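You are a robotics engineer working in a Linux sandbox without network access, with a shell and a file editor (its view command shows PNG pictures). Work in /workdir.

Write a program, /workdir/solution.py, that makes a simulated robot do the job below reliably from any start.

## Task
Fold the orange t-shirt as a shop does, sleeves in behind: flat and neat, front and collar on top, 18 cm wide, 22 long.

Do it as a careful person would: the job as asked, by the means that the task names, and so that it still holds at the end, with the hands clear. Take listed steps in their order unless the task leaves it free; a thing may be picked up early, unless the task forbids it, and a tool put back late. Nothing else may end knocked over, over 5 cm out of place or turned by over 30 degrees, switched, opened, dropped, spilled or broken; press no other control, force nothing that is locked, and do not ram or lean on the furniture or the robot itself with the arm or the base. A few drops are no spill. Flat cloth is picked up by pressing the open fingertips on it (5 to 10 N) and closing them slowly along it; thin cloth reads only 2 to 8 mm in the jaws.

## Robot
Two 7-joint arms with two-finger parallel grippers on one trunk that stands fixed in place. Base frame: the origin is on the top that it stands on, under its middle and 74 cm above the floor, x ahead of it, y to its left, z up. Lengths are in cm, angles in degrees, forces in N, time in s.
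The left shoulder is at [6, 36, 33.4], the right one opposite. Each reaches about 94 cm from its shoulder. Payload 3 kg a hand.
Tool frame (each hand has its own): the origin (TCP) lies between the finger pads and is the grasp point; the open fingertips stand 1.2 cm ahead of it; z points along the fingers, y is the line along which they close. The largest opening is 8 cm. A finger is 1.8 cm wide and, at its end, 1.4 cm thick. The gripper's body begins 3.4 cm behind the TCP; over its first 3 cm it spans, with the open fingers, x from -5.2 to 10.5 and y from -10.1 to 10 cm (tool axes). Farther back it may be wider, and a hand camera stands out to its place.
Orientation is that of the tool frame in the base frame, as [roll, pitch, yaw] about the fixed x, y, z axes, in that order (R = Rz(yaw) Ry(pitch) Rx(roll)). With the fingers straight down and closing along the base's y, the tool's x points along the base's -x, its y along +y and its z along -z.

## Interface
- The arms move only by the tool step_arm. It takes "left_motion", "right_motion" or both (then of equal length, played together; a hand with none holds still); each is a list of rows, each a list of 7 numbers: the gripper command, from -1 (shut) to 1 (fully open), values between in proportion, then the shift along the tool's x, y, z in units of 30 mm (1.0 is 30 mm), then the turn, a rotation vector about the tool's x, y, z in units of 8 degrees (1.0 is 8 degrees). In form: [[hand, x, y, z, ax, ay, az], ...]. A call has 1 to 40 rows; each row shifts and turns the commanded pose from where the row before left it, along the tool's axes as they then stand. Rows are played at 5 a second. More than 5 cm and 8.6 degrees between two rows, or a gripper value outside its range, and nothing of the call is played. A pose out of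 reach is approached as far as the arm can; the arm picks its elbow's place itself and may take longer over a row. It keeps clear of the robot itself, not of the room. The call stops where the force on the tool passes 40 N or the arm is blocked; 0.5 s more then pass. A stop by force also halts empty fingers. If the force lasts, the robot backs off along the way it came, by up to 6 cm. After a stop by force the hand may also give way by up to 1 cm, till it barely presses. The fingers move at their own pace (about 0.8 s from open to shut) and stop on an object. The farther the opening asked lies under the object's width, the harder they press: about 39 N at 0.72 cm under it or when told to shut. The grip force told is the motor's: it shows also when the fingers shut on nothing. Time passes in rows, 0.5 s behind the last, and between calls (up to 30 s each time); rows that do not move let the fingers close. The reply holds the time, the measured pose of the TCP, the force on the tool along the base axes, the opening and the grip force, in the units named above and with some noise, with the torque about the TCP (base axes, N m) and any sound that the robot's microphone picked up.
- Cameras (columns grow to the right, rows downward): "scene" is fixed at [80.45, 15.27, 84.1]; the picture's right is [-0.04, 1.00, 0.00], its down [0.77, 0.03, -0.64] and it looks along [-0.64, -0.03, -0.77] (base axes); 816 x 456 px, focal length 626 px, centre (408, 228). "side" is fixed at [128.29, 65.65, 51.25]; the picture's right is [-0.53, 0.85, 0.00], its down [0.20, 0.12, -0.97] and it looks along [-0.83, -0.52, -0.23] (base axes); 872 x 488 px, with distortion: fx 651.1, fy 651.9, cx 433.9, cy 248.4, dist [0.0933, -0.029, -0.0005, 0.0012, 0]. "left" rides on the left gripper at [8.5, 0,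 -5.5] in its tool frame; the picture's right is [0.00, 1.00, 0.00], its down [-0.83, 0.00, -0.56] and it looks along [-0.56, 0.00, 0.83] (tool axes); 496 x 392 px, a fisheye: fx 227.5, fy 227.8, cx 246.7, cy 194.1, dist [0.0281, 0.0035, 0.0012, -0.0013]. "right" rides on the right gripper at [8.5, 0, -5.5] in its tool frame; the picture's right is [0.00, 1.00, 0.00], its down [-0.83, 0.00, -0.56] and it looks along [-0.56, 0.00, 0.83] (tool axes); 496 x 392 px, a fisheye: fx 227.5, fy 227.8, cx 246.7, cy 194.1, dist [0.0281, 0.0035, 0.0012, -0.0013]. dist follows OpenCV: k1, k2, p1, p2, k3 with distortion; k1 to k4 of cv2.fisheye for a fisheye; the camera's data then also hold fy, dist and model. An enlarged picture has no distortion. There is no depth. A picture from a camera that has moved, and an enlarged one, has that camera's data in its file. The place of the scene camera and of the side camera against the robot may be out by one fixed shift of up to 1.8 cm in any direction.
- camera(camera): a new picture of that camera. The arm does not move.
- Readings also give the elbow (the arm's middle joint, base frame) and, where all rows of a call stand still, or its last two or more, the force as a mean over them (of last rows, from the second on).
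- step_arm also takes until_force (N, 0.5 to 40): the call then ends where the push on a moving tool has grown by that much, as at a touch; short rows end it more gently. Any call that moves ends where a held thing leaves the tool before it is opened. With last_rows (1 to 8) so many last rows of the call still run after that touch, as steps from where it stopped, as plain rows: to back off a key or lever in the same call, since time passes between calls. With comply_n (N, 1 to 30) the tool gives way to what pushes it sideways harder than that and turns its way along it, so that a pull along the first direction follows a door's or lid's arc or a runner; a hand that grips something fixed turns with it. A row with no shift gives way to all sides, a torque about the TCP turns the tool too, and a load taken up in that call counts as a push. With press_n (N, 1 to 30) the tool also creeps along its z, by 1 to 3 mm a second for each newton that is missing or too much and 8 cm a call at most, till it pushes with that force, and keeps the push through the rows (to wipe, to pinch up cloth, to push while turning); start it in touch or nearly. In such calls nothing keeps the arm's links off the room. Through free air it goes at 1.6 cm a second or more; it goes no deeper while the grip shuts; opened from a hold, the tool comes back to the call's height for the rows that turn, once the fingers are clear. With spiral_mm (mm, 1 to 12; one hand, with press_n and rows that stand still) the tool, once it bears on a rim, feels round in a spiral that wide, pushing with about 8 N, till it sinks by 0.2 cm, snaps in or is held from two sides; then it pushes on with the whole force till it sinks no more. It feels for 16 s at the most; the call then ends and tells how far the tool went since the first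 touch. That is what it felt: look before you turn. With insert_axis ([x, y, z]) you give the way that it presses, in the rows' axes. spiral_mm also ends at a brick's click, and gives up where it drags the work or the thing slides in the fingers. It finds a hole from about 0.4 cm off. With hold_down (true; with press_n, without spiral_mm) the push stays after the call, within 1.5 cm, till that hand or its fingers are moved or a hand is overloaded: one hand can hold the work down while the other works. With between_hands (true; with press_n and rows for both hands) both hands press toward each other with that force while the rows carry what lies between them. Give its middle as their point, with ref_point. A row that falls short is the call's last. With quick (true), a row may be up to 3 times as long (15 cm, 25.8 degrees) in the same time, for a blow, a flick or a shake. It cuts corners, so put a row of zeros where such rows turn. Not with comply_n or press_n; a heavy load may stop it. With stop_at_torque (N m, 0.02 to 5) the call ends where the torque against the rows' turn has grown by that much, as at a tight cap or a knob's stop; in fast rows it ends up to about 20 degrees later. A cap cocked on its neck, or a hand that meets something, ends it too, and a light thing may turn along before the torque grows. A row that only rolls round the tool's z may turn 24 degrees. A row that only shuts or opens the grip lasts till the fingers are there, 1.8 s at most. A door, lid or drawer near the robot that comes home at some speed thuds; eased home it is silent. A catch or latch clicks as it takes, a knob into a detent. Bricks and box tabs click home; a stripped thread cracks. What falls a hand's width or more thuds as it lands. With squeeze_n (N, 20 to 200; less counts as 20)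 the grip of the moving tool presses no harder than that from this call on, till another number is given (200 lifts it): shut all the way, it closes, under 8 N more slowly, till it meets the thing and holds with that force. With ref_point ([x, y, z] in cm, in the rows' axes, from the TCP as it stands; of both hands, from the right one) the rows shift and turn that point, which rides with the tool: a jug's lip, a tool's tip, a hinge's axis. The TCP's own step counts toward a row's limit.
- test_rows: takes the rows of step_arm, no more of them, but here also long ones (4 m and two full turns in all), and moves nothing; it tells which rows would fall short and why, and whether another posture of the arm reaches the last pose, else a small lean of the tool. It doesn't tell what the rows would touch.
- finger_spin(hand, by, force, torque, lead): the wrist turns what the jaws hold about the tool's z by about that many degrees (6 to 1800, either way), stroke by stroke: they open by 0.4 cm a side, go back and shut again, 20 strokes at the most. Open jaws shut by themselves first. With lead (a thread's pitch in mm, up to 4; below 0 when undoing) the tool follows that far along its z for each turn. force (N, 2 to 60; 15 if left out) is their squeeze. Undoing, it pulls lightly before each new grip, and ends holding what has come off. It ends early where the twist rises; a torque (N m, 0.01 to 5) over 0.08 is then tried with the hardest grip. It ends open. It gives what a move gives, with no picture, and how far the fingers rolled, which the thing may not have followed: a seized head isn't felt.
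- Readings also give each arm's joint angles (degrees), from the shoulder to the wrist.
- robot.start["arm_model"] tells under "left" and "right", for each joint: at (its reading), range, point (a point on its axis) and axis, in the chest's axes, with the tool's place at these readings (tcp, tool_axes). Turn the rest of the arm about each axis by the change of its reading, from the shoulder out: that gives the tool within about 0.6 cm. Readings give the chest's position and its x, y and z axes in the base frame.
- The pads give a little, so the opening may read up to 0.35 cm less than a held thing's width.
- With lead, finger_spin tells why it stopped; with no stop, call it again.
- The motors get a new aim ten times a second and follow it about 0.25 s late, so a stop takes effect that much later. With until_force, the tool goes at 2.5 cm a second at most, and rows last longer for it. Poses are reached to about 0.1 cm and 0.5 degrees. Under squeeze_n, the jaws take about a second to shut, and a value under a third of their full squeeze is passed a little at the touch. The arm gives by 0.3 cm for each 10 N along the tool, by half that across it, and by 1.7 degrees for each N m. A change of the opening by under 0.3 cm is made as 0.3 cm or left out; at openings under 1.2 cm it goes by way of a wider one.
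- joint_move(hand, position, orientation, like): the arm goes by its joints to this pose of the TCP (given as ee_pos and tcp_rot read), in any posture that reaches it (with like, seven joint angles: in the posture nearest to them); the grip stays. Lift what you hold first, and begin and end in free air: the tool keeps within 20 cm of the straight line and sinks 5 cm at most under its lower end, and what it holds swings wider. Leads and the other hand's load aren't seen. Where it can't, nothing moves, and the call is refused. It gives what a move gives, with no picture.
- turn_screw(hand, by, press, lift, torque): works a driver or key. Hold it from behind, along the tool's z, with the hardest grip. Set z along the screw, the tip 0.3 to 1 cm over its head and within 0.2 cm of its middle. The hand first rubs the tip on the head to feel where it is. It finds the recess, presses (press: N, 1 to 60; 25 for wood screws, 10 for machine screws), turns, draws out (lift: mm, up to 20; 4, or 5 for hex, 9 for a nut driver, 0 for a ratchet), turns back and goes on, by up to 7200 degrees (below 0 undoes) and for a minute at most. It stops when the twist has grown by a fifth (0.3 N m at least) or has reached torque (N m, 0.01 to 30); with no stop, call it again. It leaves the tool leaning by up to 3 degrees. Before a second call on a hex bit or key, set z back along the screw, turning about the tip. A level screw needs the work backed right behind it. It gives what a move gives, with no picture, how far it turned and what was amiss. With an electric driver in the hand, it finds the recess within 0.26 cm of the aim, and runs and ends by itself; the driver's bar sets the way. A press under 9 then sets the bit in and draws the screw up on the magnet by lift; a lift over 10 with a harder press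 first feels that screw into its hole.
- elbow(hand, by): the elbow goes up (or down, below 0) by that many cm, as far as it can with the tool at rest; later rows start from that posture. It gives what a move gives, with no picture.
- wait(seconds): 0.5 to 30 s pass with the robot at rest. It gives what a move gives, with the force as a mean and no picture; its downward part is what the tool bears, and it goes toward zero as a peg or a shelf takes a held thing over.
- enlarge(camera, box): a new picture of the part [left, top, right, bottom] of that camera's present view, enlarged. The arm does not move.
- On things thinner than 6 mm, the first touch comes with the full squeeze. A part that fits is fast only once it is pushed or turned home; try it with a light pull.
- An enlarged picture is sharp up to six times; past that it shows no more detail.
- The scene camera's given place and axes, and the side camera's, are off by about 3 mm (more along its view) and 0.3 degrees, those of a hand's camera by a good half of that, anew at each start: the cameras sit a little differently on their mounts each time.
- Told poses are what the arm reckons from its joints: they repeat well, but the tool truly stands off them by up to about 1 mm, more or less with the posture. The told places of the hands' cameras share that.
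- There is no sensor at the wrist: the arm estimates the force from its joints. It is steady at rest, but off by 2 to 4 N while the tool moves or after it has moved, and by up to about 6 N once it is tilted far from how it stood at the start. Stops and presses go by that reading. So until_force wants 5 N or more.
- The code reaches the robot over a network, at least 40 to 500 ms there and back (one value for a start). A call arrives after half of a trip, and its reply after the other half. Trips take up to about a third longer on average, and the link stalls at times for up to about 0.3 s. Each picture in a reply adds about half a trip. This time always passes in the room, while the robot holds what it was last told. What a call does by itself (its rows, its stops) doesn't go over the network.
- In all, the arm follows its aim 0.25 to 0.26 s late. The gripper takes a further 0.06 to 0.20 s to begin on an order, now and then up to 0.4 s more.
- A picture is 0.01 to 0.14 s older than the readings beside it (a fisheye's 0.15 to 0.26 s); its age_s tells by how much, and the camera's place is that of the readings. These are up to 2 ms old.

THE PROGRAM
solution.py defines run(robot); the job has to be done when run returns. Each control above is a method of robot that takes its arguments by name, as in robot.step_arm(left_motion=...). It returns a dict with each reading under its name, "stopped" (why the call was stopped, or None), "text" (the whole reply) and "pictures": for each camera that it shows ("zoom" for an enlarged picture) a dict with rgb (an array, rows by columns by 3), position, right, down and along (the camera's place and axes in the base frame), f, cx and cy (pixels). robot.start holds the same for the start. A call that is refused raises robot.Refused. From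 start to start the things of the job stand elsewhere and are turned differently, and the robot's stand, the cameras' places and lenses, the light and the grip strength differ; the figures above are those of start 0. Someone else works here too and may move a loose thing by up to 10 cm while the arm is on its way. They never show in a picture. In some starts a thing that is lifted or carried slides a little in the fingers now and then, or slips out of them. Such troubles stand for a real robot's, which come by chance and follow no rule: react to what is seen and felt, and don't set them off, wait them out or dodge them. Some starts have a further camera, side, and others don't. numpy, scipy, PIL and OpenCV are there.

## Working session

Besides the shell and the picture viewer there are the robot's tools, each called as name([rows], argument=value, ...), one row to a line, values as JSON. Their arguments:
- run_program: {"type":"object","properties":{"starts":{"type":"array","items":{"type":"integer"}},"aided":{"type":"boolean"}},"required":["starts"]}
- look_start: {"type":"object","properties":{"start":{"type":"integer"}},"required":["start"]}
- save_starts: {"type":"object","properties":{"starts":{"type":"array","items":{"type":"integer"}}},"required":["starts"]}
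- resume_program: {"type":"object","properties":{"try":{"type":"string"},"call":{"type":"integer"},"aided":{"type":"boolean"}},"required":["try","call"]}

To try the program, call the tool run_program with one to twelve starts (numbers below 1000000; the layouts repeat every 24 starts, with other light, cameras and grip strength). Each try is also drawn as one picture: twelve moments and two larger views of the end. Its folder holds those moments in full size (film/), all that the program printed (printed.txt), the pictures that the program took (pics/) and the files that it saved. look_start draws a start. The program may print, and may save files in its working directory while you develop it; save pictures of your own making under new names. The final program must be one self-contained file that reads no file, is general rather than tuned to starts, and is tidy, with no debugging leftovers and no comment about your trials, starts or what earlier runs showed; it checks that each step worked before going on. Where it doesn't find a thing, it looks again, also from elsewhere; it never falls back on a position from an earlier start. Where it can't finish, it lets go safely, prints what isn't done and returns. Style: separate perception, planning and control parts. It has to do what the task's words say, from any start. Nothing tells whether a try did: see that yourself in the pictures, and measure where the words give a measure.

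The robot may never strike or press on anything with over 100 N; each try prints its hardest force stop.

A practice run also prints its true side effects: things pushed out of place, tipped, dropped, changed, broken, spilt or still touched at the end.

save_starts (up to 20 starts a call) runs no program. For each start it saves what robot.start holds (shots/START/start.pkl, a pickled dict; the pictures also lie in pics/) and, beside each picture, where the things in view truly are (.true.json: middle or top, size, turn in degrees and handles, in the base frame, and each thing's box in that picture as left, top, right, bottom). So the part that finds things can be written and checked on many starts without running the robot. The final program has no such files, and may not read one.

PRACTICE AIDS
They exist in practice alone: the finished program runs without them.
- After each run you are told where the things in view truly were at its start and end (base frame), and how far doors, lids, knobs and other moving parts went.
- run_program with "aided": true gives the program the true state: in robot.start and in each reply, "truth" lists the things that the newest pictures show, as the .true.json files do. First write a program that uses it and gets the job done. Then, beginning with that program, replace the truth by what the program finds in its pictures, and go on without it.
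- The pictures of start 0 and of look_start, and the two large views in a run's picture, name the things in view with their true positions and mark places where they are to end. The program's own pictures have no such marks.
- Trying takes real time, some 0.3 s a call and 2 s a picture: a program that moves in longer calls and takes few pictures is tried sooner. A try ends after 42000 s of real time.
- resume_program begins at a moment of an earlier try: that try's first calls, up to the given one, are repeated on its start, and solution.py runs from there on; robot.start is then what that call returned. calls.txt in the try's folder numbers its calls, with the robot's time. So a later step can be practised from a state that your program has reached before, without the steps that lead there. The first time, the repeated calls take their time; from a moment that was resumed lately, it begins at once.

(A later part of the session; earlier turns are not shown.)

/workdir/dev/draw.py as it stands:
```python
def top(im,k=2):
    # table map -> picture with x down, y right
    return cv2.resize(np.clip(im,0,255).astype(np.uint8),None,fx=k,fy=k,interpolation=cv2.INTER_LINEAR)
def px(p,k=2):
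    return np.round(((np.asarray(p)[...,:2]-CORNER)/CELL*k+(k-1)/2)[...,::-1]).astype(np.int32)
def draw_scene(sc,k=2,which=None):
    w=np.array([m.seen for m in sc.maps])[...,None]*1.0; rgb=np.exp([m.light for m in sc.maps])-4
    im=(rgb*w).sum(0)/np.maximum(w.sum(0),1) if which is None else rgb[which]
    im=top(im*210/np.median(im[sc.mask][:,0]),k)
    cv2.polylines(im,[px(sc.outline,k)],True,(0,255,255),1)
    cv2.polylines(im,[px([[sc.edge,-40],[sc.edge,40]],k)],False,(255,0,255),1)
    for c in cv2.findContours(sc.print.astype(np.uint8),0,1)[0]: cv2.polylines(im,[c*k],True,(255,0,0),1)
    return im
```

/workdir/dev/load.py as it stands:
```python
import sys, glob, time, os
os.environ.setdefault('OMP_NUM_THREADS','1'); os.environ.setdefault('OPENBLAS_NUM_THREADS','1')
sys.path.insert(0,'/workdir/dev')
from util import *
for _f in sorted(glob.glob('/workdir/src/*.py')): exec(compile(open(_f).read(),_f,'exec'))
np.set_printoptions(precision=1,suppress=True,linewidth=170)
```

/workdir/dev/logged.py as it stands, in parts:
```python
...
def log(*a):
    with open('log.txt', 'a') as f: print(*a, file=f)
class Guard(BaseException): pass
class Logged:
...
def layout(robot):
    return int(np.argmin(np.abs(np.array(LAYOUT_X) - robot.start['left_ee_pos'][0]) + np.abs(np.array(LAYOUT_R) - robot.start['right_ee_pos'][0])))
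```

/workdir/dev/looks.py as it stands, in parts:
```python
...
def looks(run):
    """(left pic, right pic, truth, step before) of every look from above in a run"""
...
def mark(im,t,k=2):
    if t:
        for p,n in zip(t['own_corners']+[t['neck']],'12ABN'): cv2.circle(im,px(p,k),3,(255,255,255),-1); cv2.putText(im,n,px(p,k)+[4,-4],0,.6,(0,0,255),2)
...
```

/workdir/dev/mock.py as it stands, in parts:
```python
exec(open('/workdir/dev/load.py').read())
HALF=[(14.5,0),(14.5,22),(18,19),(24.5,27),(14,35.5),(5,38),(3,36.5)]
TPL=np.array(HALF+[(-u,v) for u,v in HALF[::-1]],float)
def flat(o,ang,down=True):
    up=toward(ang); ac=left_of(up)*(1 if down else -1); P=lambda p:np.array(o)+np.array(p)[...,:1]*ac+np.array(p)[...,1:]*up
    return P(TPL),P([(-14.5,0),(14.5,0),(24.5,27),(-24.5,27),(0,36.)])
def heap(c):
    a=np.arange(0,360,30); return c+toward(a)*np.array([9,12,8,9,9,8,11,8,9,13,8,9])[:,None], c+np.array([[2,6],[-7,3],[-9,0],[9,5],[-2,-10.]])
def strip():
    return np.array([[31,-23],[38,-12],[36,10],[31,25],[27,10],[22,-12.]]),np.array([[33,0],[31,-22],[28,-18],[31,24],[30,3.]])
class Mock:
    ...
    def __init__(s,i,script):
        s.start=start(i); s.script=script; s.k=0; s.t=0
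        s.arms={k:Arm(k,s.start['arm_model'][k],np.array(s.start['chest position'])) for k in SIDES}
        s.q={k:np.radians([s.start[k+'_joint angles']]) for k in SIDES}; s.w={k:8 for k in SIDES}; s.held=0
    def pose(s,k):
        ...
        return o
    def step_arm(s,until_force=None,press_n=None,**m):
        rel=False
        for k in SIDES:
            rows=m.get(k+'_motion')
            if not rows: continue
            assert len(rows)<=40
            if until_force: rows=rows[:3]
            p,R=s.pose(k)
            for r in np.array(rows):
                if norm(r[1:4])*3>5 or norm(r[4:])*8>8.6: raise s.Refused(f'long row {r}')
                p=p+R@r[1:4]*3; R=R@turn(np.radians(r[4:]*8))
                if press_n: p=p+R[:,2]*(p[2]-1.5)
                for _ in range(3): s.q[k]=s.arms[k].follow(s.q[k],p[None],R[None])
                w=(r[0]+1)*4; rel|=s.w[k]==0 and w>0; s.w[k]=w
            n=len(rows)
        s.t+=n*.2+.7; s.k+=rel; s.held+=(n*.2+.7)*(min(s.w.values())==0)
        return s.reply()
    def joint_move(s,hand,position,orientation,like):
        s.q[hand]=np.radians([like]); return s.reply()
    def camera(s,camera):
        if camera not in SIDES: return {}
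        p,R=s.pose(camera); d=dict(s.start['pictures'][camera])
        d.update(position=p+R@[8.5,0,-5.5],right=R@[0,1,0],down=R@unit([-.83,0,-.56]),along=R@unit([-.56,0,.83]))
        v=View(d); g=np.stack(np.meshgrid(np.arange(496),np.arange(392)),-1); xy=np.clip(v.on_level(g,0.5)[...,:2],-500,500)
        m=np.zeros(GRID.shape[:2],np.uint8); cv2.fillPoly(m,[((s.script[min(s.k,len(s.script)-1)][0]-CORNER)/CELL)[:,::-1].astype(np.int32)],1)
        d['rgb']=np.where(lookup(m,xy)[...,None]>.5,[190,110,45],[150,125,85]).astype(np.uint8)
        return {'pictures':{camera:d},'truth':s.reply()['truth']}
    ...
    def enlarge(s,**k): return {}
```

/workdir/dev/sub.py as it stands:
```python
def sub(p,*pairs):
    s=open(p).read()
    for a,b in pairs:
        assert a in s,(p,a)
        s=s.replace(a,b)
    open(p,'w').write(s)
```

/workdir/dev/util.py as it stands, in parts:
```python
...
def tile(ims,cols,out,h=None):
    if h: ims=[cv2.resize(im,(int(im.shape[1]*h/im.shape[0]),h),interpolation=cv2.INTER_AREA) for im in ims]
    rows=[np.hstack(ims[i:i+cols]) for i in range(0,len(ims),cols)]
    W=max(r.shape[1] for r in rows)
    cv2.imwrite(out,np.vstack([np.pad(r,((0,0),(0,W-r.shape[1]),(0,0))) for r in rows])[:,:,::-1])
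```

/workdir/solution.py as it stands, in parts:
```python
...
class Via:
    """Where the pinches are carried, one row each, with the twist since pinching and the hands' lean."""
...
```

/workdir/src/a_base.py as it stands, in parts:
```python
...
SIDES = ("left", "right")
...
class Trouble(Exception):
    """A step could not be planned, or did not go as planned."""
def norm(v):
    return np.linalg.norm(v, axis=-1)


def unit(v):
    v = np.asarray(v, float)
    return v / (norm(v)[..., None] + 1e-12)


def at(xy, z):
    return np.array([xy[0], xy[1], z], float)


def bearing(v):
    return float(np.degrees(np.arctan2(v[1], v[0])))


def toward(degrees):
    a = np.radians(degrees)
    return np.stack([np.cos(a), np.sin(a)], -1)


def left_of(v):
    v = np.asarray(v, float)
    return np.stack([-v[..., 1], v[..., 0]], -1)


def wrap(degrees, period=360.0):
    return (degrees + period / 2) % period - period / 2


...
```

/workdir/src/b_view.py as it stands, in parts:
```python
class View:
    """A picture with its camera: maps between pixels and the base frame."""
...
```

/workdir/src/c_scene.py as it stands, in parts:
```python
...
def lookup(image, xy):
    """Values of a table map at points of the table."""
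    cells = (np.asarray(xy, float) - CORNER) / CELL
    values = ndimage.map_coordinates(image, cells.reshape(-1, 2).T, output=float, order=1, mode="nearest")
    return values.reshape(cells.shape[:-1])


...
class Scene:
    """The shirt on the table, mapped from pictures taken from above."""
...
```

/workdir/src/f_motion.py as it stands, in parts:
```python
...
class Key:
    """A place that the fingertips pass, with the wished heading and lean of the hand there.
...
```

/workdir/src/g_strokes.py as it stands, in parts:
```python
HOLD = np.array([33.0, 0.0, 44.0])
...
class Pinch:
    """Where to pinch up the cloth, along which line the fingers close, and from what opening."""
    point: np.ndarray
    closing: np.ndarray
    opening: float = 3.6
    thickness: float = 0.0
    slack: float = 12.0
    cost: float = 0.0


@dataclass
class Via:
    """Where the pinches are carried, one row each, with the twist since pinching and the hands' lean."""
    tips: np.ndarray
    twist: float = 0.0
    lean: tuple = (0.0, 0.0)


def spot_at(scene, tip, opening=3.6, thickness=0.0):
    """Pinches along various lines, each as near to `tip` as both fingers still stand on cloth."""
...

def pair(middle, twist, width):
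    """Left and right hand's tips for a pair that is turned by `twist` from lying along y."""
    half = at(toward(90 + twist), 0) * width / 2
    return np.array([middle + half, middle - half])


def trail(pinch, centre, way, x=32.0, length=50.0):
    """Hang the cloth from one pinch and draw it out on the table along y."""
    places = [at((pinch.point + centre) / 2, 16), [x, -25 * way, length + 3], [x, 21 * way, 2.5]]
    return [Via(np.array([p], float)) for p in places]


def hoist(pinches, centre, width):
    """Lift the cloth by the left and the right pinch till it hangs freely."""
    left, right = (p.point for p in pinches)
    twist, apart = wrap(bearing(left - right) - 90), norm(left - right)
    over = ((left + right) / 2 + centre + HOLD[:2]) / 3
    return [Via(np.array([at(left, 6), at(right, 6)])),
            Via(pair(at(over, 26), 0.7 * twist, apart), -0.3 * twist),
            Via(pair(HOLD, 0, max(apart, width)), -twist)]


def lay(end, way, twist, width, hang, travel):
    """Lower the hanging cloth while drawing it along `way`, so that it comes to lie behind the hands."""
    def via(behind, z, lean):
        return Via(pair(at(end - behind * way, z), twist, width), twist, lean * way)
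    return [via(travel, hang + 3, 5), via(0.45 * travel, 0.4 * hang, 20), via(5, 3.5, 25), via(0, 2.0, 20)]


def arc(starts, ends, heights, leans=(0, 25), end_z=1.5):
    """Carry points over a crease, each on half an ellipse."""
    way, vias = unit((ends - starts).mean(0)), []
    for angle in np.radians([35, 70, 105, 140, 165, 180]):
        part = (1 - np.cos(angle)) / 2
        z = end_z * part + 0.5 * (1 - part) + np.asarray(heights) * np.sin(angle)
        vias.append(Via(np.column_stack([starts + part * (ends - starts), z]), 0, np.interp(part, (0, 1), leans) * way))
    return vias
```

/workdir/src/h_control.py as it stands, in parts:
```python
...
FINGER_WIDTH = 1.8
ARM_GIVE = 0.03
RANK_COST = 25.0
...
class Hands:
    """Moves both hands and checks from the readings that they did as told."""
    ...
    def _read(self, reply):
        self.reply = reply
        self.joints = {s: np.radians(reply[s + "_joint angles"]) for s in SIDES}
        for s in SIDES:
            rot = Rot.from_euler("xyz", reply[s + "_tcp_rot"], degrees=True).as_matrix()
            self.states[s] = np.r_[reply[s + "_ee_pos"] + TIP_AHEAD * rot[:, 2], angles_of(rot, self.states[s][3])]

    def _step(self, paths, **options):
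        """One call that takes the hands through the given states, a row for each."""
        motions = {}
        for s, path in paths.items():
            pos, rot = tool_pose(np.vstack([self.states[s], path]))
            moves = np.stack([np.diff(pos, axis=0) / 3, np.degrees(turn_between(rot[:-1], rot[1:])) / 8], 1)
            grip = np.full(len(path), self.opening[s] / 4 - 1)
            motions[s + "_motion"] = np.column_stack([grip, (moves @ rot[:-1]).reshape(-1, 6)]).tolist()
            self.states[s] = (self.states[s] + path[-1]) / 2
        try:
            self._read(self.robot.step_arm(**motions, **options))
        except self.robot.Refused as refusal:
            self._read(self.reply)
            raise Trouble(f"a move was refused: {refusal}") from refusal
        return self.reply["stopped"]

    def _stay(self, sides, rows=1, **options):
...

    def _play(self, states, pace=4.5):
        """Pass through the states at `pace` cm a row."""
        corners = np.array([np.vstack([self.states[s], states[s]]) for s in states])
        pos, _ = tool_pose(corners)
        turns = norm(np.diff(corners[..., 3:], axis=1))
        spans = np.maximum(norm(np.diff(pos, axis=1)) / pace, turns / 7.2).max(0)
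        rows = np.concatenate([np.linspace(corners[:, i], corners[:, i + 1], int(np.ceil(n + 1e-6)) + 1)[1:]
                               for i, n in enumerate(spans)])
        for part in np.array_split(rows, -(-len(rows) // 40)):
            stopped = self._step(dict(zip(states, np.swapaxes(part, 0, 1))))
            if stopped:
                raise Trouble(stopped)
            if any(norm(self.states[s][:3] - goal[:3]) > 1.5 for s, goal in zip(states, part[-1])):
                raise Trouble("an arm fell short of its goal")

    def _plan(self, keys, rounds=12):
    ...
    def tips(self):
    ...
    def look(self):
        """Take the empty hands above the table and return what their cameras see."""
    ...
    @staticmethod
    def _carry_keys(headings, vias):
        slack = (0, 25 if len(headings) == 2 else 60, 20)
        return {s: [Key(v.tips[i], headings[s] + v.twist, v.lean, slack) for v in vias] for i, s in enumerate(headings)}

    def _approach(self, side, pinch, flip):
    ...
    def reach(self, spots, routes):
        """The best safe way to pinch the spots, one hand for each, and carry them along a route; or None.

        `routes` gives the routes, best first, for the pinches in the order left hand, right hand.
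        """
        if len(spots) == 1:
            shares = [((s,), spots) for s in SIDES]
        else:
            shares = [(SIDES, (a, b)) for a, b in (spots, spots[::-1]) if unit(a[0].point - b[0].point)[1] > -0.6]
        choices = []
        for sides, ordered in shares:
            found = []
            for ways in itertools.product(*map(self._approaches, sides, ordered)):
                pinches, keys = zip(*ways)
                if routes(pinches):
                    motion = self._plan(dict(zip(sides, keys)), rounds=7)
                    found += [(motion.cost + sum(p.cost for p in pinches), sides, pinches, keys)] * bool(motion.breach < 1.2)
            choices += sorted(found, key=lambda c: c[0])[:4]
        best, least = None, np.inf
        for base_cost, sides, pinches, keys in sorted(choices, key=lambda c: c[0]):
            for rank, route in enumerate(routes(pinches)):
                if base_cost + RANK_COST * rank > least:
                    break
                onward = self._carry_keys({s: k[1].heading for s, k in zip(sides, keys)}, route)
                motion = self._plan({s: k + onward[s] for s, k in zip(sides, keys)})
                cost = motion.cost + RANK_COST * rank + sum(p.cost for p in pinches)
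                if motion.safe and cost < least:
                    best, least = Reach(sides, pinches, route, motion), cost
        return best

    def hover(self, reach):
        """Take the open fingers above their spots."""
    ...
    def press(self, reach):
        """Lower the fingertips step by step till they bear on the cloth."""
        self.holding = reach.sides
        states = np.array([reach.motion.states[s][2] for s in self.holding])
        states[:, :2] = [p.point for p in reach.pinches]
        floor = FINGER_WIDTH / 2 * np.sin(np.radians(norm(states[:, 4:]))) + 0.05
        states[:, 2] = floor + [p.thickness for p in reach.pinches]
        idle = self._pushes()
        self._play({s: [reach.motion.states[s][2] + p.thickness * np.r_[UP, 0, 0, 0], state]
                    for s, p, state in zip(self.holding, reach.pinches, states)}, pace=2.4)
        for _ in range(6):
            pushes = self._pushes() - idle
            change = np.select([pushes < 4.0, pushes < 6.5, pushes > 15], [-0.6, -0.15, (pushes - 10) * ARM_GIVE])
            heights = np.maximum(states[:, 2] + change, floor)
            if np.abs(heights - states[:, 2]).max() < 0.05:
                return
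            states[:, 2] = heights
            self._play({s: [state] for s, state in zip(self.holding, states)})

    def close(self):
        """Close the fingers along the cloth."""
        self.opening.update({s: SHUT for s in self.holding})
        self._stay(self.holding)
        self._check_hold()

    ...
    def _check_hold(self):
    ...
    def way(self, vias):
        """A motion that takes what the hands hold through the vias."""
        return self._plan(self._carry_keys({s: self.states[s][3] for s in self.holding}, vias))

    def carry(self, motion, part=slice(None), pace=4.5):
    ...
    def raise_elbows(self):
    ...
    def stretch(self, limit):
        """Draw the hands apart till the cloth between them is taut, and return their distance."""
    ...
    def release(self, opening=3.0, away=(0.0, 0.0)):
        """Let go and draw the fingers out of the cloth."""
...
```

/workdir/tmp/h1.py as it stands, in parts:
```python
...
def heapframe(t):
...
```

```bash
cd /workdir; cat > tmp/p.py <<'E'
import sys; sys.path.insert(0,'dev')
from sub import sub
sub('src/h_control.py',('''            self.states[s] = (self.states[s] + path[-1]) / 2
        try:
            self._read(self.robot.step_arm(**motions, **options))
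        except self.robot.Refused as refusal:
            self._read(self.reply)
            raise Trouble(f"a move was refused: {refusal}") from refusal
        return self.reply["stopped"]
''','''        try:
            reply = self.robot.step_arm(**motions, **options)
        except self.robot.Refused as refusal:
            raise Trouble(f"a move was refused: {refusal}") from refusal
        aims = {**self.states, **{s: np.array(path[-1]) for s, path in paths.items()}}
        self.states = {s: (self.states[s] + aims[s]) / 2 for s in SIDES}
        self._read(reply)
        if reply["stopped"]:
            return reply["stopped"]
        if any(norm(self.states[s][:3] - aims[s][:3]) > 1.5 for s in SIDES):
            return "an arm fell short of its goal"
        self.states = aims
        return None
'''),('''            if any(norm(self.states[s][:3] - goal[:3]) > 1.5 for s, goal in zip(states, part[-1])):
                raise Trouble("an arm fell short of its goal")
''',''),('[-0.6, -0.15,','[-0.45, -0.12,'),('ARM_GIVE = 0.03','ARM_GIVE = 0.02'))
E
python3 tmp/p.py; cat > tmp/k1.py <<'E'
exec(open('/workdir/dev/mock.py').read())
R=Mock(10,[flat((30,-15),90)]); h=Hands(R); h.look()
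def scene(o,ang):
    R.script=[flat(o,ang)]; return Scene(h.look())
def laid(x0,y0,x1,y1,twist,w,t0=None):
    a,b=np.array([x0,y0]),np.array([x1,y1]); way=unit(b-a); tw=twist+wrap(bearing(way)-90,180)
    return [Via(pair(at(a+f*(b-a),z),t,w),t,l*way) for f,z,l,t in ((0,40,0,tw if t0 is None else t0),(.55,16,15,tw),(.9,3.5,20,tw),(1,2,15,tw))]
def test(sc,hem,mk):
    spots=[spot_at(sc,p) for p in hem]
    def routes(ps):
        l,r=(p.point for p in ps); tw=wrap(bearing(l-r)-90); w=norm(l-r); L=mk(w)
        mid=((l+r)/2+L[0].tips.mean(0)[:2])/2; mid[0]=max(mid[0],30)
        up=[Via(np.array([at(l,6),at(r,6)]),tw),Via(pair(at(mid,26),(tw+L[0].twist)/2,w),(tw+L[0].twist)/2)]
        return [[Via(v.tips,v.twist-tw,v.lean) for v in up+L]]
    t=time.time(); r=h.reach(spots,routes)
    return r and (round(r.motion.cost),[r.motion.states[s][[1,5,-1],3:].round().astype(int).tolist() for s in SIDES],round(time.time()-t,1))
if __name__=='__main__':
    sc=scene((16,0),0); hem=R.script[0][1][:2]; tw=int(sys.argv[1])
    for x0,y0,x1,y1 in [(x,y0,x,y1) for x in (26,30,34) for y0,y1 in ((-28,15),(-24,20),(-18,25))]:
        print(tw,x0,y0,x1,y1,test(sc,hem,lambda w:laid(x0,y0,x1,y1,tw,w)),flush=True)
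E
python3 tmp/k1.py 90 > tmp/o1 & python3 tmp/k1.py -90; wait; cat tmp/o1
```

```text
-90 26 -28 26 15 (31, [[[-44, 11, -11], [-135, -21, 27], [-135, 2, 6]], [[222, 12, 11], [142, 1, 37], [137, 5, 11]]], 4.8)
-90 26 -24 26 20 (27, [[[-41, 13, -11], [-135, -14, 16], [-136, 11, 11]], [[224, 11, 11], [138, -11, 30], [136, 11, 5]]], 4.9)
-90 26 -18 26 25 (15, [[[-43, 12, -11], [-135, 11, 4], [-135, 4, 18]], [[223, 12, 11], [137, -1, 15], [140, 17, -1]]], 5.2)
-90 30 -28 30 15 (22, [[[-43, 12, -11], [-134, 1, 30], [-135, 7, 9]], [[223, 12, 11], [134, 13, 22], [135, 1, 15]]], 6.3)
-90 30 -24 30 20 (17, [[[-44, 11, -11], [-134, -6, 18], [-135, 6, 9]], [[222, 12, 11], [135, 8, 17], [135, 6, 10]]], 6.0)
-90 30 -18 30 25 (11, [[[-42, 12, -11], [-135, 10, 4], [-135, 6, 17]], [[224, 11, 11], [135, 1, 10], [135, 11, 5]]], 5.6)
-90 34 -28 34 15 None
-90 34 -24 34 20 (12, [[[-43, 12, -11], [-135, 1, 14], [-135, 6, 13]], [[223, 11, 11], [134, 15, 2], [135, 1, 14]]], 6.5)
-90 34 -18 34 25 (10, [[[-42, 12, -11], [-135, 4, 4], [-135, 6, 15]], [[224, 11, 11], [135, 3, 2], [135, 4, 8]]], 6.1)
90 26 -28 26 15 (19, [[[-223, 12, -11], [-135, -8, 8], [-135, 11, -25]], [[42, 12, 11], [136, 8, -4], [135, 3, 15]]], 5.3)
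90 26 -24 26 20 (25, [[[-223, 12, -11], [-135, -8, 4], [-130, 8, -36]], [[43, 12, 11], [136, 7, -4], [135, 2, 14]]], 5.1)
90 26 -18 26 25 (34, [[[-223, 12, -11], [-134, -9, -2], [-117, 4, -47]], [[43, 12, 11], [135, 9, -2], [135, 3, 14]]], 5.6)
90 30 -28 30 15 (18, [[[-218, 14, -11], [-136, -8, 14], [-136, 9, -22]], [[91, 0, 17], [180, 5, -6], [179, 4, 15]]], 6.2)
90 30 -24 30 20 (23, [[[-224, 12, -11], [-135, -9, 6], [-135, 8, -32]], [[42, 12, 11], [135, 6, -4], [135, 5, 13]]], 6.5)
90 30 -18 30 25 (34, [[[-47, 11, -12], [33, -11, -2], [25, 21, -30]], [[38, 13, 10], [136, 9, -11], [135, 15, 12]]], 5.8)
90 34 -28 34 15 (12, [[[-223, 12, -11], [-135, -7, 14], [-135, 13, 13]], [[42, 12, 11], [136, 6, -7], [135, 13, 13]]], 6.2)
90 34 -24 34 20 (24, [[[-218, 14, -11], [-136, -8, 15], [-139, 14, -23]], [[91, 0, 17], [179, 5, -4], [178, 18, 18]]], 5.9)
90 34 -18 34 25 None
```

```bash
cd /workdir; sed -n 1,75p src/h_control.py
```

```text
LOOK = {s: np.array([33.0, 15 * SIGN[s], 35.0, -90 * SIGN[s], 0.0, 0.0]) for s in SIDES}
WIDE_OPEN = 8.0
SHUT = 0.0
FINGER_WIDTH = 1.8
ARM_GIVE = 0.02
RANK_COST = 25.0


@dataclass
class Reach:
    """Which hands take which pinches, and how they get there."""
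    sides: tuple
    pinches: list
    route: list
    motion: Motion


class Hands:
    """Moves both hands and checks from the readings that they did as told."""

    def __init__(self, robot):
        self.robot = robot
        chest = np.array(robot.start["chest position"])
        self.arms = {s: Arm(s, robot.start["arm_model"][s], chest) for s in SIDES}
        self.planner = MotionPlanner(self.arms)
        self.opening = {s: WIDE_OPEN for s in SIDES}
        self.states = {s: LOOK[s] / 2 for s in SIDES}
        self.holding = ()
        self._read(robot.start)

    def _read(self, reply):
        self.reply = reply
        self.joints = {s: np.radians(reply[s + "_joint angles"]) for s in SIDES}
        for s in SIDES:
            rot = Rot.from_euler("xyz", reply[s + "_tcp_rot"], degrees=True).as_matrix()
            self.states[s] = np.r_[reply[s + "_ee_pos"] + TIP_AHEAD * rot[:, 2], angles_of(rot, self.states[s][3])]

    def _step(self, paths, **options):
        """One call that takes the hands through the given states, a row for each."""
        motions = {}
        for s, path in paths.items():
            pos, rot = tool_pose(np.vstack([self.states[s], path]))
            moves = np.stack([np.diff(pos, axis=0) / 3, np.degrees(turn_between(rot[:-1], rot[1:])) / 8], 1)
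            grip = np.full(len(path), self.opening[s] / 4 - 1)
            motions[s + "_motion"] = np.column_stack([grip, (moves @ rot[:-1]).reshape(-1, 6)]).tolist()
        try:
            reply = self.robot.step_arm(**motions, **options)
        except self.robot.Refused as refusal:
            raise Trouble(f"a move was refused: {refusal}") from refusal
        aims = {**self.states, **{s: np.array(path[-1]) for s, path in paths.items()}}
        self.states = {s: (self.states[s] + aims[s]) / 2 for s in SIDES}
        self._read(reply)
        if reply["stopped"]:
            return reply["stopped"]
        if any(norm(self.states[s][:3] - aims[s][:3]) > 1.5 for s in SIDES):
            return "an arm fell short of its goal"
        self.states = aims
        return None

    def _stay(self, sides, rows=1, **options):
        return self._step({s: np.tile(self.states[s], (rows, 1)) for s in sides}, **options)

    def _play(self, states, pace=4.5):
        """Pass through the states at `pace` cm a row."""
        corners = np.array([np.vstack([self.states[s], states[s]]) for s in states])
        pos, _ = tool_pose(corners)
        turns = norm(np.diff(corners[..., 3:], axis=1))
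        spans = np.maximum(norm(np.diff(pos, axis=1)) / pace, turns / 7.2).max(0)
        rows = np.concatenate([np.linspace(corners[:, i], corners[:, i + 1], int(np.ceil(n + 1e-6)) + 1)[1:]
                               for i, n in enumerate(spans)])
        for part in np.array_split(rows, -(-len(rows) // 40)):
            stopped = self._step(dict(zip(states, np.swapaxes(part, 0, 1))))
            if stopped:
```

```bash
cd /workdir; cat > tmp/p.py <<'E'
import sys; sys.path.insert(0,'dev')
from sub import sub
s=open('src/g_strokes.py').read()
s=s[:s.index('def pair(')]+'''def pair(middle, twist, width):
    """Left and right hand's tips for a pair that is turned by `twist` from lying along y."""
    half = at(toward(90 + twist), 0) * width / 2
    return np.array([middle + half, middle - half])


def span(pinches):
    """Length of the cloth that is left between two pinches once they are shut."""
    line = pinches[0].point - pinches[1].point
    return norm(line) - 0.7 * sum(p.gathers(unit(line)) for p in pinches)


def hoist(pinches, middle, twist):
    """Lift the cloth by the left and the right pinch, on the way to hanging at `middle` with that twist."""
    left, right = (p.point for p in pinches)
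    start, first_twist = (left + right) / 2, wrap(bearing(left - right) - 90)
    halfway = np.maximum((start + middle[:2]) / 2, [30, -99])
    return [Via(pair(at(start, 6), first_twist, span(pinches))),
            Via(pair(at(halfway, 28), (first_twist + twist) / 2, span(pinches)))]


def lay(start, end, twist, width, hang):
    """Lower the hanging cloth while drawing it from start to end, so that it comes to lie behind the hands."""
    stages = (0, hang + 2, 0), (0.55, 0.4 * hang, 15), (0.9, 3.5, 20), (1, 2.0, 15)
    return [Via(pair(at(start + part * (end - start), z), twist, width), lean * unit(end - start))
            for part, z, lean in stages]


def drag(pinches, shift):
    """Draw the cloth along the table."""
    return [Via(np.array([at(p.point + part * shift, 1.4) for p in pinches])) for part in (0.1, 1)]


def arc(starts, ends, heights, leans=(0, 25), end_z=1.5):
    """Carry points over a crease, each on half an ellipse."""
    way, vias = unit((ends - starts).mean(0)), []
    for angle in np.radians([35, 70, 105, 140, 165, 180]):
        part = (1 - np.cos(angle)) / 2
        z = end_z * part + 0.8 * (1 - part) + np.asarray(heights) * np.sin(angle)
        vias.append(Via(np.column_stack([starts + part * (ends - starts), z]), np.interp(part, (0, 1), leans) * way))
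    return vias


def fold_over(pinches, crease, out, pull, rise=0.8, end_z=1.5):
    """Draw the cloth taut along `out` by `pull`, then turn over what lies beyond the point `crease`."""
    points = np.array([p.point for p in pinches])
    radii = (points - crease) @ out - [p.gathers(out) for p in pinches]
    if len(pinches) == 2:
        points = points.mean(0) + (points - points.mean(0)) * span(pinches) / norm(points[0] - points[1])
    starts = points + np.outer([max(pull - p.gathers(out), 0.3) for p in pinches], out)
    taut = Via(np.column_stack([starts, np.full(len(starts), 1.2)]))
    return [taut] + arc(starts, starts - 2 * np.outer(radii, out), rise * radii, end_z=end_z)
'''
s=s.replace('''    cost: float = 0.0
''','''    cost: float = 0.0

    def gathers(self, direction):
        """How much cloth the closing fingers draw in from that direction."""
        return self.opening / 2 * abs(self.closing @ direction)
''').replace('''one row each, with the twist since pinching and the hands' lean."""
    tips: np.ndarray
    twist: float = 0.0
''','''one row each, and how the hands lean there."""
    tips: np.ndarray
''')
open('src/g_strokes.py','w').write(s)
sub('src/h_control.py',('''    def _carry_keys(headings, vias):
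        slack = (0, 25 if len(headings) == 2 else 60, 20)
        return {s: [Key(v.tips[i], headings[s] + v.twist, v.lean, slack) for v in vias] for i, s in enumerate(headings)}
''','''    def _carry_keys(headings, tips, vias):
        """Keys for hands that hold cloth at `tips`; two hands turn with the line between them."""
        lines = np.unwrap([bearing(t[0] - t[-1]) for t in [tips] + [v.tips for v in vias]], period=360)
        return {s: [Key(v.tips[i], headings[s] + line - lines[0], v.lean) for v, line in zip(vias, lines[1:])]
                for i, s in enumerate(headings)}
'''),('zip(sides, keys)}, route)','zip(sides, keys)}, [p.point for p in pinches], route)'),
('for s in self.holding}, vias))','for s in self.holding}, self.tips(), vias))'),
('choices += sorted(found, key=lambda c: c[0])[:4]','choices += sorted(found, key=lambda c: c[0])[:6]'),
('''        self._stay(self.holding)
        self._check_hold()''','''        self._stay(self.holding, **self.grip_options)
        self._check_hold()'''),('        self.holding = ()\n        self._read','        self.holding, self.grip_options = (), {}\n        self._read'))
E
python3 tmp/p.py
cat > dev/x2.py <<'E'

# first pair, station, shift, cross hands, squeeze
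VAR = {3: 'NB out - 2 20', 4: 'NB out - 1 0', 5: 'AB out - 2 0', 6: 'NB in pinch 2 0', 10: 'AB in press 1 20', 12: 'NB in pinch 1 20', 13: 'AB out - 2 20', 8: 'NB out - 2 0',
       1: 'NB in - 2 0', 2: 'NA in - 1 0', 11: 'AB in - 2 20', 17: 'NB in - 1 20'}
KP = np.array([(-15, 0), (15, 0), (24.5, 29.8), (-24.5, 29.8), (0, 37.)])
def march(sc, p, d, edge=99):
    pts = p + np.arange(0, 30, 0.25)[:, None] * d
    return pts[np.argmax((lookup(sc.depth, pts) < 0) | (pts[:, 0] > edge))]
def rigid(P, idx, down):
    Q = KP[:, ::-1] * [1, 1 if down else -1]; a, b = Q[idx] - Q[idx].mean(0), P[idx] - P[idx].mean(0)
    up = unit([(a * b).sum(), (a[:, 0] * b[:, 1] - a[:, 1] * b[:, 0]).sum()]); R = np.array([up, left_of(up)])
    o = P[idx].mean(0) - Q[idx].mean(0) @ R
    return o, up, norm(Q @ R + o - P)
class X:
    def __init__(self, robot, limit):
        self.R = Logged(robot, limit); self.h = Hands(self.R); self.lay = layout(robot)
        self.v = dict(zip('pair station shift cross squeeze'.split(), VAR.get(self.lay, VAR[3]).split()))
        if self.v['squeeze'] != '0': self.h.grip_options = {'squeeze_n': 20}
        self.edge = 60; log('VARIANT', self.lay, self.v)
    def look(self):
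        self.sc = Scene(self.h.look()); t = self.R.truth; self.edge = self.sc.edge = min(self.edge, self.sc.edge)
        self.R.enlarge(camera='left', box=[106, 0, 386, 280])
        self.P = np.array(t['own_corners'] + [t['neck']])[:, :2]
        log('LOOK area', self.sc.area, 'edge', self.edge)
        return self.sc
    def reach(self, spots, routes):
        if not all(spots): return log('reach: no pinch')
        t = time.time(); r = self.h.reach(spots, routes)
        log('reach', [s[0].point for s in spots], r and (r.sides, round(r.motion.cost), round(r.motion.breach, 2), [(p.point, round(bearing(p.closing))) for p in r.pinches], [r.motion.states[s][[1, -1]].ravel() for s in r.sides]), round(time.time() - t, 1))
        return r
    def take(self, r):
        self.h.hover(r)
        for s in r.sides: self.R.camera(camera=s)
        self.h.press(r); self.h.close()
    def let_go(self, vias, away=2.5):
        self.R.camera(camera='scene'); self.h.release(3.0, away * unit((vias[-1].tips - vias[-2].tips).mean(0)[:2]))
    def tip_near(self, p, tol=3.5):
        q = min((t[0] for t in self.sc.tips()), key=lambda q: norm(q - p))
        return q if norm(q - p) < tol else None
    def spread(self, pts, thick):
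        log('STEP spread'); h = self.h
        r = self.reach([spot_at(self.sc, p, 4.0, thick) for p in pts], lambda ps: [hoist(ps, HOLD, 0) + [Via(pair(HOLD, 0, span(ps)))]])
        if not r: return False
        self.take(r); h.carry(r.motion, slice(3, None)); w = 0.94 * h.stretch(54); log('WIDTH', w); h.raise_elbows(); self.R.camera(camera='scene')
        x = min(self.edge - 17, 32); A = np.array
        if w < 34: opts = [lay(A([x, -23. * s]), A([x, 25. * s]), -90 * s, w, 40) for s in (1, -1)]
        else: opts = [lay(A([x0, 0.]), A([min(self.edge - 2, 51), 0]), 0, w, 30 if w > 41 else 34) for x0 in (13, 16, 19)]
        ms = [(h.way(v), v) for v in opts]; log('lay options', [(round(m.cost), round(m.breach, 2)) for m, _ in ms])
        m, v = min(ms, key=lambda mv: mv[0].cost * (w < 34) + 1000 * max(mv[0].breach - 1, 0))
        h.carry(m, slice(1)); h.carry(m, slice(1, None), 3.5); self.let_go(v)
        return True
    def by_hem(self):
        pts = [self.tip_near(p) for p in self.P[:2]]
        if pts[0] is None or pts[1] is None or norm(pts[0] - pts[1]) < 13: return False
        log('STEP hem'); h = self.h; known = norm(pts[0] - pts[1]) > 27.5
        xc = 34 if self.edge > 55 else self.edge - (19.5 if self.v['station'] == 'out' else 13.5)
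        def routes(ps):
            out = []; w = span(ps) + 30 - norm(self.P[0] - self.P[1])
            left_has_2 = norm(ps[0].point - self.P[1]) < norm(ps[1].point - self.P[1])
            for x, y0, y1 in ((xc, 26.5, 18), (xc + 1.5, 24, 20)):
                for s in ((1, -1) if self.lay % 2 else (-1, 1)):
                    tw = -90 * s * (1 if left_has_2 else -1); a, b = np.array([x, -s * y0]), np.array([x, s * y1])
                    out.append(hoist(ps, a, tw) + lay(a, b, tw, w, 38))
            return out
        r = self.reach([spot_at(self.sc, p, 3.4, 0.2) for p in pts], routes)
        if not r: return False
        self.take(r); h.carry(r.motion, slice(3, 6)); self.R.camera(camera='scene'); h.carry(r.motion, slice(6, None), 3.5); self.let_go(r.route)
        return True
    def stroke(self, spots, routes, away=2.0):
        r = self.reach(spots, routes)
        if not r: return False
        self.take(r); self.h.carry(r.motion, slice(3, None), 2.8); self.let_go(r.route, away)
        return True
    def side(self, o, up, out, pull):
        P = lambda u, v: o + u * out + v * up
        ax = unit(0.84 * out - 0.55 * up); cuff = march(self.sc, P(14, 32.3), ax, self.edge)
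        hem = max(self.P[:2], key=lambda h: h @ out)
        log('STEP side', o, up, out, pull)
        spots = [spot_at(self.sc, cuff, 3.4), spot_at(self.sc, hem, 3.0)]
        if self.stroke(spots, lambda ps: [fold_over(ps, P(9.3, 0), out, pull)]): return
        self.stroke([spot_at(self.sc, P(19, 30), 3.4), spots[1]], lambda ps: [fold_over(ps, P(9.3, 0), out, 0)]) or \
            [(self.stroke([s], lambda ps: [fold_over(ps, P(9.3, 0), out, 0)]), self.look()) for s in spots]
    def fold(self):
        o, up, _ = rigid(self.P, [0, 1, 4], True); sg = np.sign(left_of(up)[0]); outer, inner = (1, 0) if sg > 0 else (0, 1)
        def relook(k):
            self.look(); o, up, _ = rigid(self.P, [k, 4], True); return o, up, sg * left_of(up), (o + 20 * up)[0]
        out, xc = sg * left_of(up), (o + 20 * up)[0]
        if xc < 28.5:
            self.side(o, up, out, self.edge - 11.5 - xc); o, up, out, xc = relook(inner)
            self.side(o, up, -out, 1.0)
        else:
            self.side(o, up, -out, 1.0); o, up, out, xc = relook(outer); P = lambda u, v: o + u * out + v * up
            d = np.array([self.edge - 22.5 - xc, 0])
            if self.v['shift'] == 'pinch':
                log('STEP shift pinch')
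                self.stroke([spot_at(self.sc, march(self.sc, P(0, v), -out), 3.0, 0.5) for v in (7, 31)], lambda ps: [drag(ps, k * d) for k in (1, .8, .6)], 0)
                o, up, out, xc = relook(outer)
            if self.v['shift'] == 'press':
                log('STEP shift press'); h = self.h
                r = self.reach([[Pinch(P(0, 7), up, 5, 0.3, 45)], [Pinch(P(4, 32), up, 3, 0.6, 45)]], lambda ps: [[Via(np.array([at(p.point + d, 0.5) for p in ps]))]])
                if r:
                    h.hover(r); h.press(r)
                    h._play({s: [np.r_[r.motion.states[s][-1, :2], h.states[s][2] + 0.12, r.motion.states[s][-1, 3:]]] for s in SIDES}, 2.0)
                    h.holding = (); h._play({s: [h.states[s] + [0, 0, 7, 0, 0, 0]] for s in SIDES})
                o, up, out, xc = relook(outer)
            self.side(o, up, out, max(1.0, 29 - xc))
        sc = self.look(); log('STEP cross')
        (cx, cy), dims, ang = cv2.minAreaRect(sc.outline.astype(np.float32)); up = toward(bearing(up) + wrap(ang - bearing(up), 90)); out = left_of(up); c = np.array([cx, cy])
        tops = [march(sc, c + u * out, up) for u in ((6, -6) if self.v['cross'] == '2' else (0,))]
        top = ((sc.outline - c) @ up).max(); log('NOTE dims', dims)
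        self.stroke([[Pinch(p - 2.7 * up, up, 3.6, 0.5)] for p in tops], lambda ps: [fold_over(ps, c + (top - 22.7) * up, up, 1.0, 0.75, 2.5)])
        sc = self.look(); log('NOTE final', cv2.minAreaRect(sc.outline.astype(np.float32))[1], sc.area); self.R.enlarge(camera='right', box=[106, 0, 386, 280])
    def run(self):
        fails = hems = 0
        for step in range(9):
            try:
                sc = self.look(); P = self.P
                fits = [rigid(P, [0, 1, 4], d) for d in (False, True)]; down = int(fits[1][2][[0, 1, 4]].max() < fits[0][2][[0, 1, 4]].max()); res = fits[down][2]
                log('FRAME', down, res)
                if hems and down and res[[0, 1, 4]].max() < 2.5 and (res.max() < 5 or hems > 1): return self.fold()
                if np.ptp(sc.outline @ toward(np.arange(0, 180, 10)).T, axis=0).max() < 31 and step < 2:
                    Q = np.array([[20.6, 6.0], [11.8, 3.4], [9.0, 0.4], [27.0, 3.9], [16.3, -10.1]]); a, b = Q - Q.mean(0), P - P.mean(0)
                    e = unit([(a * b).sum(), (a[:, 0] * b[:, 1] - a[:, 1] * b[:, 0]).sum()]); f = lambda q: (q - Q.mean(0)) @ [e, left_of(e)] + P.mean(0)
                    T = {k: min(sc.outline, key=lambda p: norm(p - f(q))) for k, q in {'N': (17, -13), 'B': (28, 9.5), 'A': (7.0, 0.3)}.items()}
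                    if any(self.spread([T[k] for k in pr], 0.8) and not log('NOTE pair', pr) for pr in dict.fromkeys([self.v['pair'], 'NB', 'AB', 'NA'])): continue
                if sc.area > 520 and self.by_hem(): hems += 1; continue
                ab = [self.tip_near(p) for p in P[2:4]]
                if ab[0] is not None and ab[1] is not None and norm(ab[0] - ab[1]) > 14 and self.spread(ab, 0.3): continue
                tips = [t[0] for t in sc.tips()]
                if not any(self.spread(ab, 0.4) for ab in sorted(itertools.combinations(tips, 2), key=lambda ab: abs(norm(ab[0] - ab[1]) - 30))[:4]): return
            except Trouble as e:
                log('TROUBLE', e); fails += 1; h = self.h
                if fails > 3: return
                if h.holding and h.tips()[:, 2].max() > 12:
                    try: h.carry(h.way([Via(h.tips() * [0, 0.5, 0] + [30, 0, 7])] if len(h.holding) == 1 else [Via(pair(np.array([30, 0, 7.]), 0, 24))]))
                    except Trouble as e: log('TROUBLE2', e)
                if h.holding: h.release(5)
def run(robot):
    try: X(robot, 3900).run()
    except Guard: log('GUARD')
    except Exception: log(traceback.format_exc())
E
cat tmp/m1.py
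```

```text
exec(open('/workdir/dev/mock.py').read()); exec(open('/workdir/dev/logged.py').read()); exec(compile(open('/workdir/dev/x1.py').read(),'x1','exec'))
exec(open('/workdir/dev/why.py').read()); os.chdir('/workdir/tmp'); open('log.txt','w')
i=int(sys.argv[1]); st=flat((28,-12),97) if VAR[i][2]=='out' else flat((34,-12),90)
run(Mock(i,[heap(np.array([19,0.])),strip(),flat((28,29),-90,False),st,st,flat((24,-13),90) if VAR[i][2]=='in' else flat((33,-12),90),flat((33,-12),90)]))
```

```bash
cd /workdir
cat > tmp/mkheap.py <<'E'
import sys; sys.argv=sys.argv[:1]
exec(open('tmp/h1.py').read())
a,b,t,_,_=looks('runs/007_start4')[0]; f,g=heapframe(t)
np.save('dev/heap.npy',g(Scene([View(pic(a)),View(pic(b))]).outline))
E
python3 tmp/mkheap.py
cat > tmp/p.py <<'E'
import sys; sys.path.insert(0,'dev')
from sub import sub
sub('dev/mock.py',('[(14.5,0),(14.5,22),(18,19),(24.5,27),(14,35.5),(5,38),(3,36.5)]','[(15,0),(15,26),(20.4,23.5),(24.5,29.8),(15,36.5),(5,40),(3,37.5)]'),
('[(-14.5,0),(14.5,0),(24.5,27),(-24.5,27),(0,36.)]','[(-15,0),(15,0),(24.5,29.8),(-24.5,29.8),(0,37.)]'),
('def strip():','''def real_heap(i):
    t=json.load(open(f'/workdir/shots/{i}/pics/000_scene.true.json'))['things']; t=[x for x in t if 'shirt' in x['name']][0]
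    P=np.array(t['own_corners']+[t['neck']])[:,:2]; Q=np.array([[20.6,6.0],[11.8,3.4],[9.0,0.4],[27.0,3.9],[16.3,-10.1]]); a,b=Q-Q.mean(0),P-P.mean(0)
    e=unit([(a*b).sum(),(a[:,0]*b[:,1]-a[:,1]*b[:,0]).sum()]); return (np.load('/workdir/dev/heap.npy')-Q.mean(0))@[e,left_of(e)]+P.mean(0),P
def folded(o,ang,lo,hi):
    pts,k=flat(o,ang); ac=left_of(toward(ang)); ac=ac*np.sign(ac[0]); u=(pts-o)@ac
    return pts+np.outer(np.clip(u,lo,hi)-u,ac),k
def strip():'''),("[0,0,7]","[0,0,float(max(0,1.6-p[2])*30)]"),('press_n=None,**m','press_n=None,squeeze_n=None,**m'),('rows=rows[:3]','rows=rows[:s.stretch]'),('s.held=0','s.held=0; s.stretch=3'),
("        return s.reply()\n    def joint_move","        return {**s.reply(),'stopped':until_force and 'force'}\n    def joint_move"))
E
python3 tmp/p.py
cat > tmp/m2.py <<'E'
exec(open('/workdir/dev/mock.py').read()); exec(open('/workdir/dev/logged.py').read()); exec(compile(open('/workdir/dev/x2.py').read(),'x2','exec'))
def log(*a):
    if not str(a[0]).startswith(('  ','TRUTH','LOOK')): print(' '.join(map(str,a)).replace('array','').replace('np.float64','').replace('  ',' ')[:330],flush=True)
mode=sys.argv[1]
for i in map(int,sys.argv[2:]):
    if mode=='heap':
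        VAR[i]=os.environ.get('PAIR','NB')+' out - 2 0'
        x=X(Mock(i,[real_heap(i)]),999); x.take=lambda r:(_ for _ in ()).throw(Guard())
        try: x.run()
        except Guard: pass
        continue
    v=VAR[i].split(); wall=i in (1,2,11,17)
    if wall: seq=[flat((34,18),-90),folded((34,18),-90,-9,99),folded((35,18),-90,-9,9)]
    elif v[1]=='out': seq=[flat((25.5,19),-90),folded((33.5,19),-90,-99,9),folded((33,19),-90,-9,9)]
    else: seq=[flat((31.5,19),-90),folded((31,19),-90,-9,99),folded((23,19),-90,-9,99),folded((29,19),-90,-9,9)]
    M=Mock(i,[real_heap(i),flat((17,0),0,False) if v[0]=='AB' else flat((27,-15),75,bool(i%2))]+seq); M.stretch=28 if v[0]=='AB' else 3
    x=X(M,999); x.edge=60 if wall else 45; x.run(); print('sim',M.t,'held',M.held)
E
python3 tmp/m2.py heap 0 1 2 3 4 5 6 7 8 9 10 11 > tmp/o1 2>&1 & python3 tmp/m2.py heap 12 13 14 15 16 17 18 19 20 21 22 23 > tmp/o2 2>&1; wait; grep -hv "FRAME\|STEP" tmp/o1 tmp/o2 | cut -c1-130 | sed 's/{.*//'
```

```text
VARIANT 0 
reach [([15.5, -9.2]), ([25. , 5.2])] (('left', 'right'), 7, (0.36), [(([26.2, 5.2]), -69), (([15.5, -9.2]), 115)], [([ 27.3,  5.5
VARIANT 1 
reach [([25.5, 1.8]), ([ 15.5, -11.8])] (('left', 'right'), 18, (0.59), [(([25.5, 1.8]), -79), (([ 14. , -11.8]), 104)], [([27. , 
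VARIANT 2 
reach [([23.5, 7.8]), ([14. , -6.2])] (('left', 'right'), 8, (0.23), [(([23.5, 7.8]), -73), (([12.8, -6.2]), 108)], [([ 27.3,  9.4
VARIANT 3 
reach [([19. , 1.5]), ([22.8, 18. ])] (('left', 'right'), 13, (0.43), [(([22.8, 18. ]), -95), (([19. , 1.5]), 126)], [([ 26.3,  18
VARIANT 4 
reach [([22.5, -3.8]), ([33.2, 9. ])] (('left', 'right'), 3, (0.3), [(([34.8, 8.8]), -79), (([22.5, -3.8]), 97)], [([35.8, 8.9, 8.
VARIANT 5 
reach [([15. , -2.8]), ([27.2, 9. ])] (('left', 'right'), 6, (0.5), [(([28. , 8.8]), -38), (([15. , -2.8]), 92)], [([ 27.6,  8.1, 
VARIANT 6 
reach [([17. , -1.2]), ([23.8, 14.8])] (('left', 'right'), 6, (0.25), [(([23.8, 14.8]), -104), (([17. , -1.2]), 120)], [([ 25.9, 1
VARIANT 7 
reach [([16.5, 2.8]), ([ 11.8, -13.5])] (('left', 'right'), 58, (0.98), [(([16.8, 2.2]), 80), (([ 10.5, -14. ]), 126)], [([ 18.5, 
VARIANT 8 
reach [([15. , 1.2]), ([28. , 12.2])] (('left', 'right'), 10, (0.6), [(([29.2, 11.8]), -91), (([15. , 1.2]), 96)], [([30.8, 11.7, 
VARIANT 9 
reach [([18. , 8.5]), ([12.8, -7.8])] (('left', 'right'), 13, (0.25), [(([18.5, 7.8]), 79), (([11.8, -8. ]), 122)], [([21.1, 7.7, 
VARIANT 10 
reach [([22.2, -7.2]), ([30.8, 7.8])] (('left', 'right'), 2, (0.17), [(([32. , 7.8]), -69), (([22.2, -7.2]), 113)], [([ 33.1,  8.2
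VARIANT 11 
reach [([26.5, 13.5]), ([20. , -2.5])] (('left', 'right'), 4, (0.08), [(([26.5, 13.5]), -62), (([18.8, -2.8]), 117)], [([29.2, 15.
VARIANT 12 
reach [([22.8, -2. ]), ([34., 11.])] (('left', 'right'), 2, (0.23), [(([34.5, 10.8]), -39), (([22.8, -2. ]), 103)], [([ 33.7,  9.8
VARIANT 13 
reach [([22.8, 1.5]), ([32.8, 15.5])] (('left', 'right'), 1, (0.16), [(([33.2, 15.5]), -27), (([22.8, 1.5]), 109)], [([ 32.7,  14.
VARIANT 14 
reach [([16. , -2.2]), ([24.5, 13. ])] (('left', 'right'), 10, (0.4), [(([23.8, 13.8]), 24), (([16. , -2.2]), 114)], [([ 24.4, 12.
VARIANT 15 
reach [([17.2, 12.8]), ([14., -4.])] (('left', 'right'), 18, (0.49), [(([18., 12.]), 79), (([13. , -4.2]), 125)], [([20.2, 11.8, 8
VARIANT 16 
reach [([16. , -1.5]), ([23.2, 14. ])] (('left', 'right'), 12, (0.48), [(([22.2, 14.8]), 28), (([16. , -1.5]), 126)], [([ 23.6, 13
VARIANT 17 
reach [([24.8, 8.8]), ([16. , -5.8])] (('left', 'right'), 10, (0.29), [(([24.8, 8.8]), -73), (([16.5, -6.2]), -160)], [([ 27.5,  9
VARIANT 18 
reach [([14. , -4.5]), ([27.2, 6. ])] (('left', 'right'), 10, (0.46), [(([28.5, 5.5]), -92), (([14. , -4.5]), 94)], [([28.6, 5.5, 
VARIANT 19 
reach [([20.5, -2.8]), ([34.2, 7.2])] (('left', 'right'), 6, (0.51), [(([35. , 7.2]), -49), (([20.5, -2.8]), 84)], [([ 34.6,  6.8,
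VARIANT 20 
reach [([ 13.2, -10. ]), ([27.2, 0. ])] (('left', 'right'), 19, (0.64), [(([28. , -0.2]), -52), (([13.8, -9.5]), -137)], [([ 27.6,
VARIANT 21 
reach [([19. , -2.5]), ([20.8, 14.5])] (('left', 'right'), 18, (0.68), [(([21.2, 14.8]), -4), (([19. , -2.5]), 132)], [([ 21.6, 12
VARIANT 22 
reach [([27.2, 22.2]), ([16.2, 9.2])] (('left', 'right'), 4, (0.09), [(([27.2, 22.2]), -87), (([14.8, 9.5]), 103)], [([ 30.1,  22.
VARIANT 23 
reach [([18.8, -7.8]), ([25., 8.])] (('left', 'right'), 5, (0.48), [(([25.8, 8. ]), -19), (([18.8, -7.8]), 114)], [([ 25.6,  7.3, 
```

```bash
cd /workdir; (python3 tmp/m2.py full 3 10 1 > tmp/o1 2>&1 &) ; cat >> dev/draw.py <<'E'
def draw_pinch(im,p,k,col=(255,255,255)):
    for s in (1,-1):
        c=p.point+s*p.closing*(p.opening/2+.7)
        cv2.polylines(im,[px(c+np.array([[1,1],[1,-1],[-1,-1],[-1,1]])@[.7*p.closing,.9*left_of(p.closing)],k)],True,col,1)
E
cat > tmp/v4.py <<'E'
import sys
exec(open('tmp/h1.py').read())
ims=[]
for run in ('007_start4','007_start10','007_start17'):
    a,b,t,_,_=looks('runs/'+run)[0]; f,g=heapframe(t); sc=Scene([View(pic(a)),View(pic(b))])
    for w in (0,1):
        im=draw_scene(sc,4,w); mark(im,t,4)
        for q in ((17,-13),(28,9.5),(7,.3)):
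            tip=min(sc.outline,key=lambda p:norm(p-f(q))); sp=spot_at(sc,tip,4.0)
            draw_pinch(im,min(sp,key=lambda p:p.cost),4)
            if w: print(run,g(tip),[g(p.point) for p in sp])
        c=px(sc.centre,4); ims.append(im[c[1]-250:c[1]+250,c[0]-260:c[0]+260])
tile(ims[::2]+ims[1::2],3,'tmp/s.jpg')
E
python3 tmp/v4.py | sed 's/array//g'
```

```text
007_start4 [ 16.8 -11.8] [([16.3, -9.1]), ([16. , -8.4])]
007_start4 [26.4  8.3] [([25.1,  5.6]), ([26.6,  5.6]), ([25.5,  5.7]), ([24.4,  6.2])]
007_start4 [8.  0.2] [([10.8, -0.1]), ([10.1,  0.8]), ([10.2,  0.6]), ([11. ,  0.4])]
007_start10 [ 16.8 -12. ] [([16.2, -9.2]), ([16.2, -8.7])]
007_start10 [26.7  8.4] [([25.3,  5.9]), ([26.6,  5.9]), ([25.8,  5.9]), ([24.6,  6.7])]
007_start10 [9.9 1.6] [([12.6,  2.2]), ([12.2,  3. ]), ([11.4,  2.3]), ([12.1,  1.5])]
007_start17 [ 16.9 -11.8] [([16.6, -9. ]), ([16.1, -7. ]), ([16.6, -7.8]), ([16.9, -9. ])]
007_start17 [27.   8.5] [([25.8,  5.8]), ([27.1,  5.8]), ([26.3,  5.8]), ([25.3,  6.3])]
007_start17 [8.1 0.4] [([10.8,  0.4]), ([11.1,  1.2]), ([10.6, -0.3]), ([10.6, -0.8])]
```

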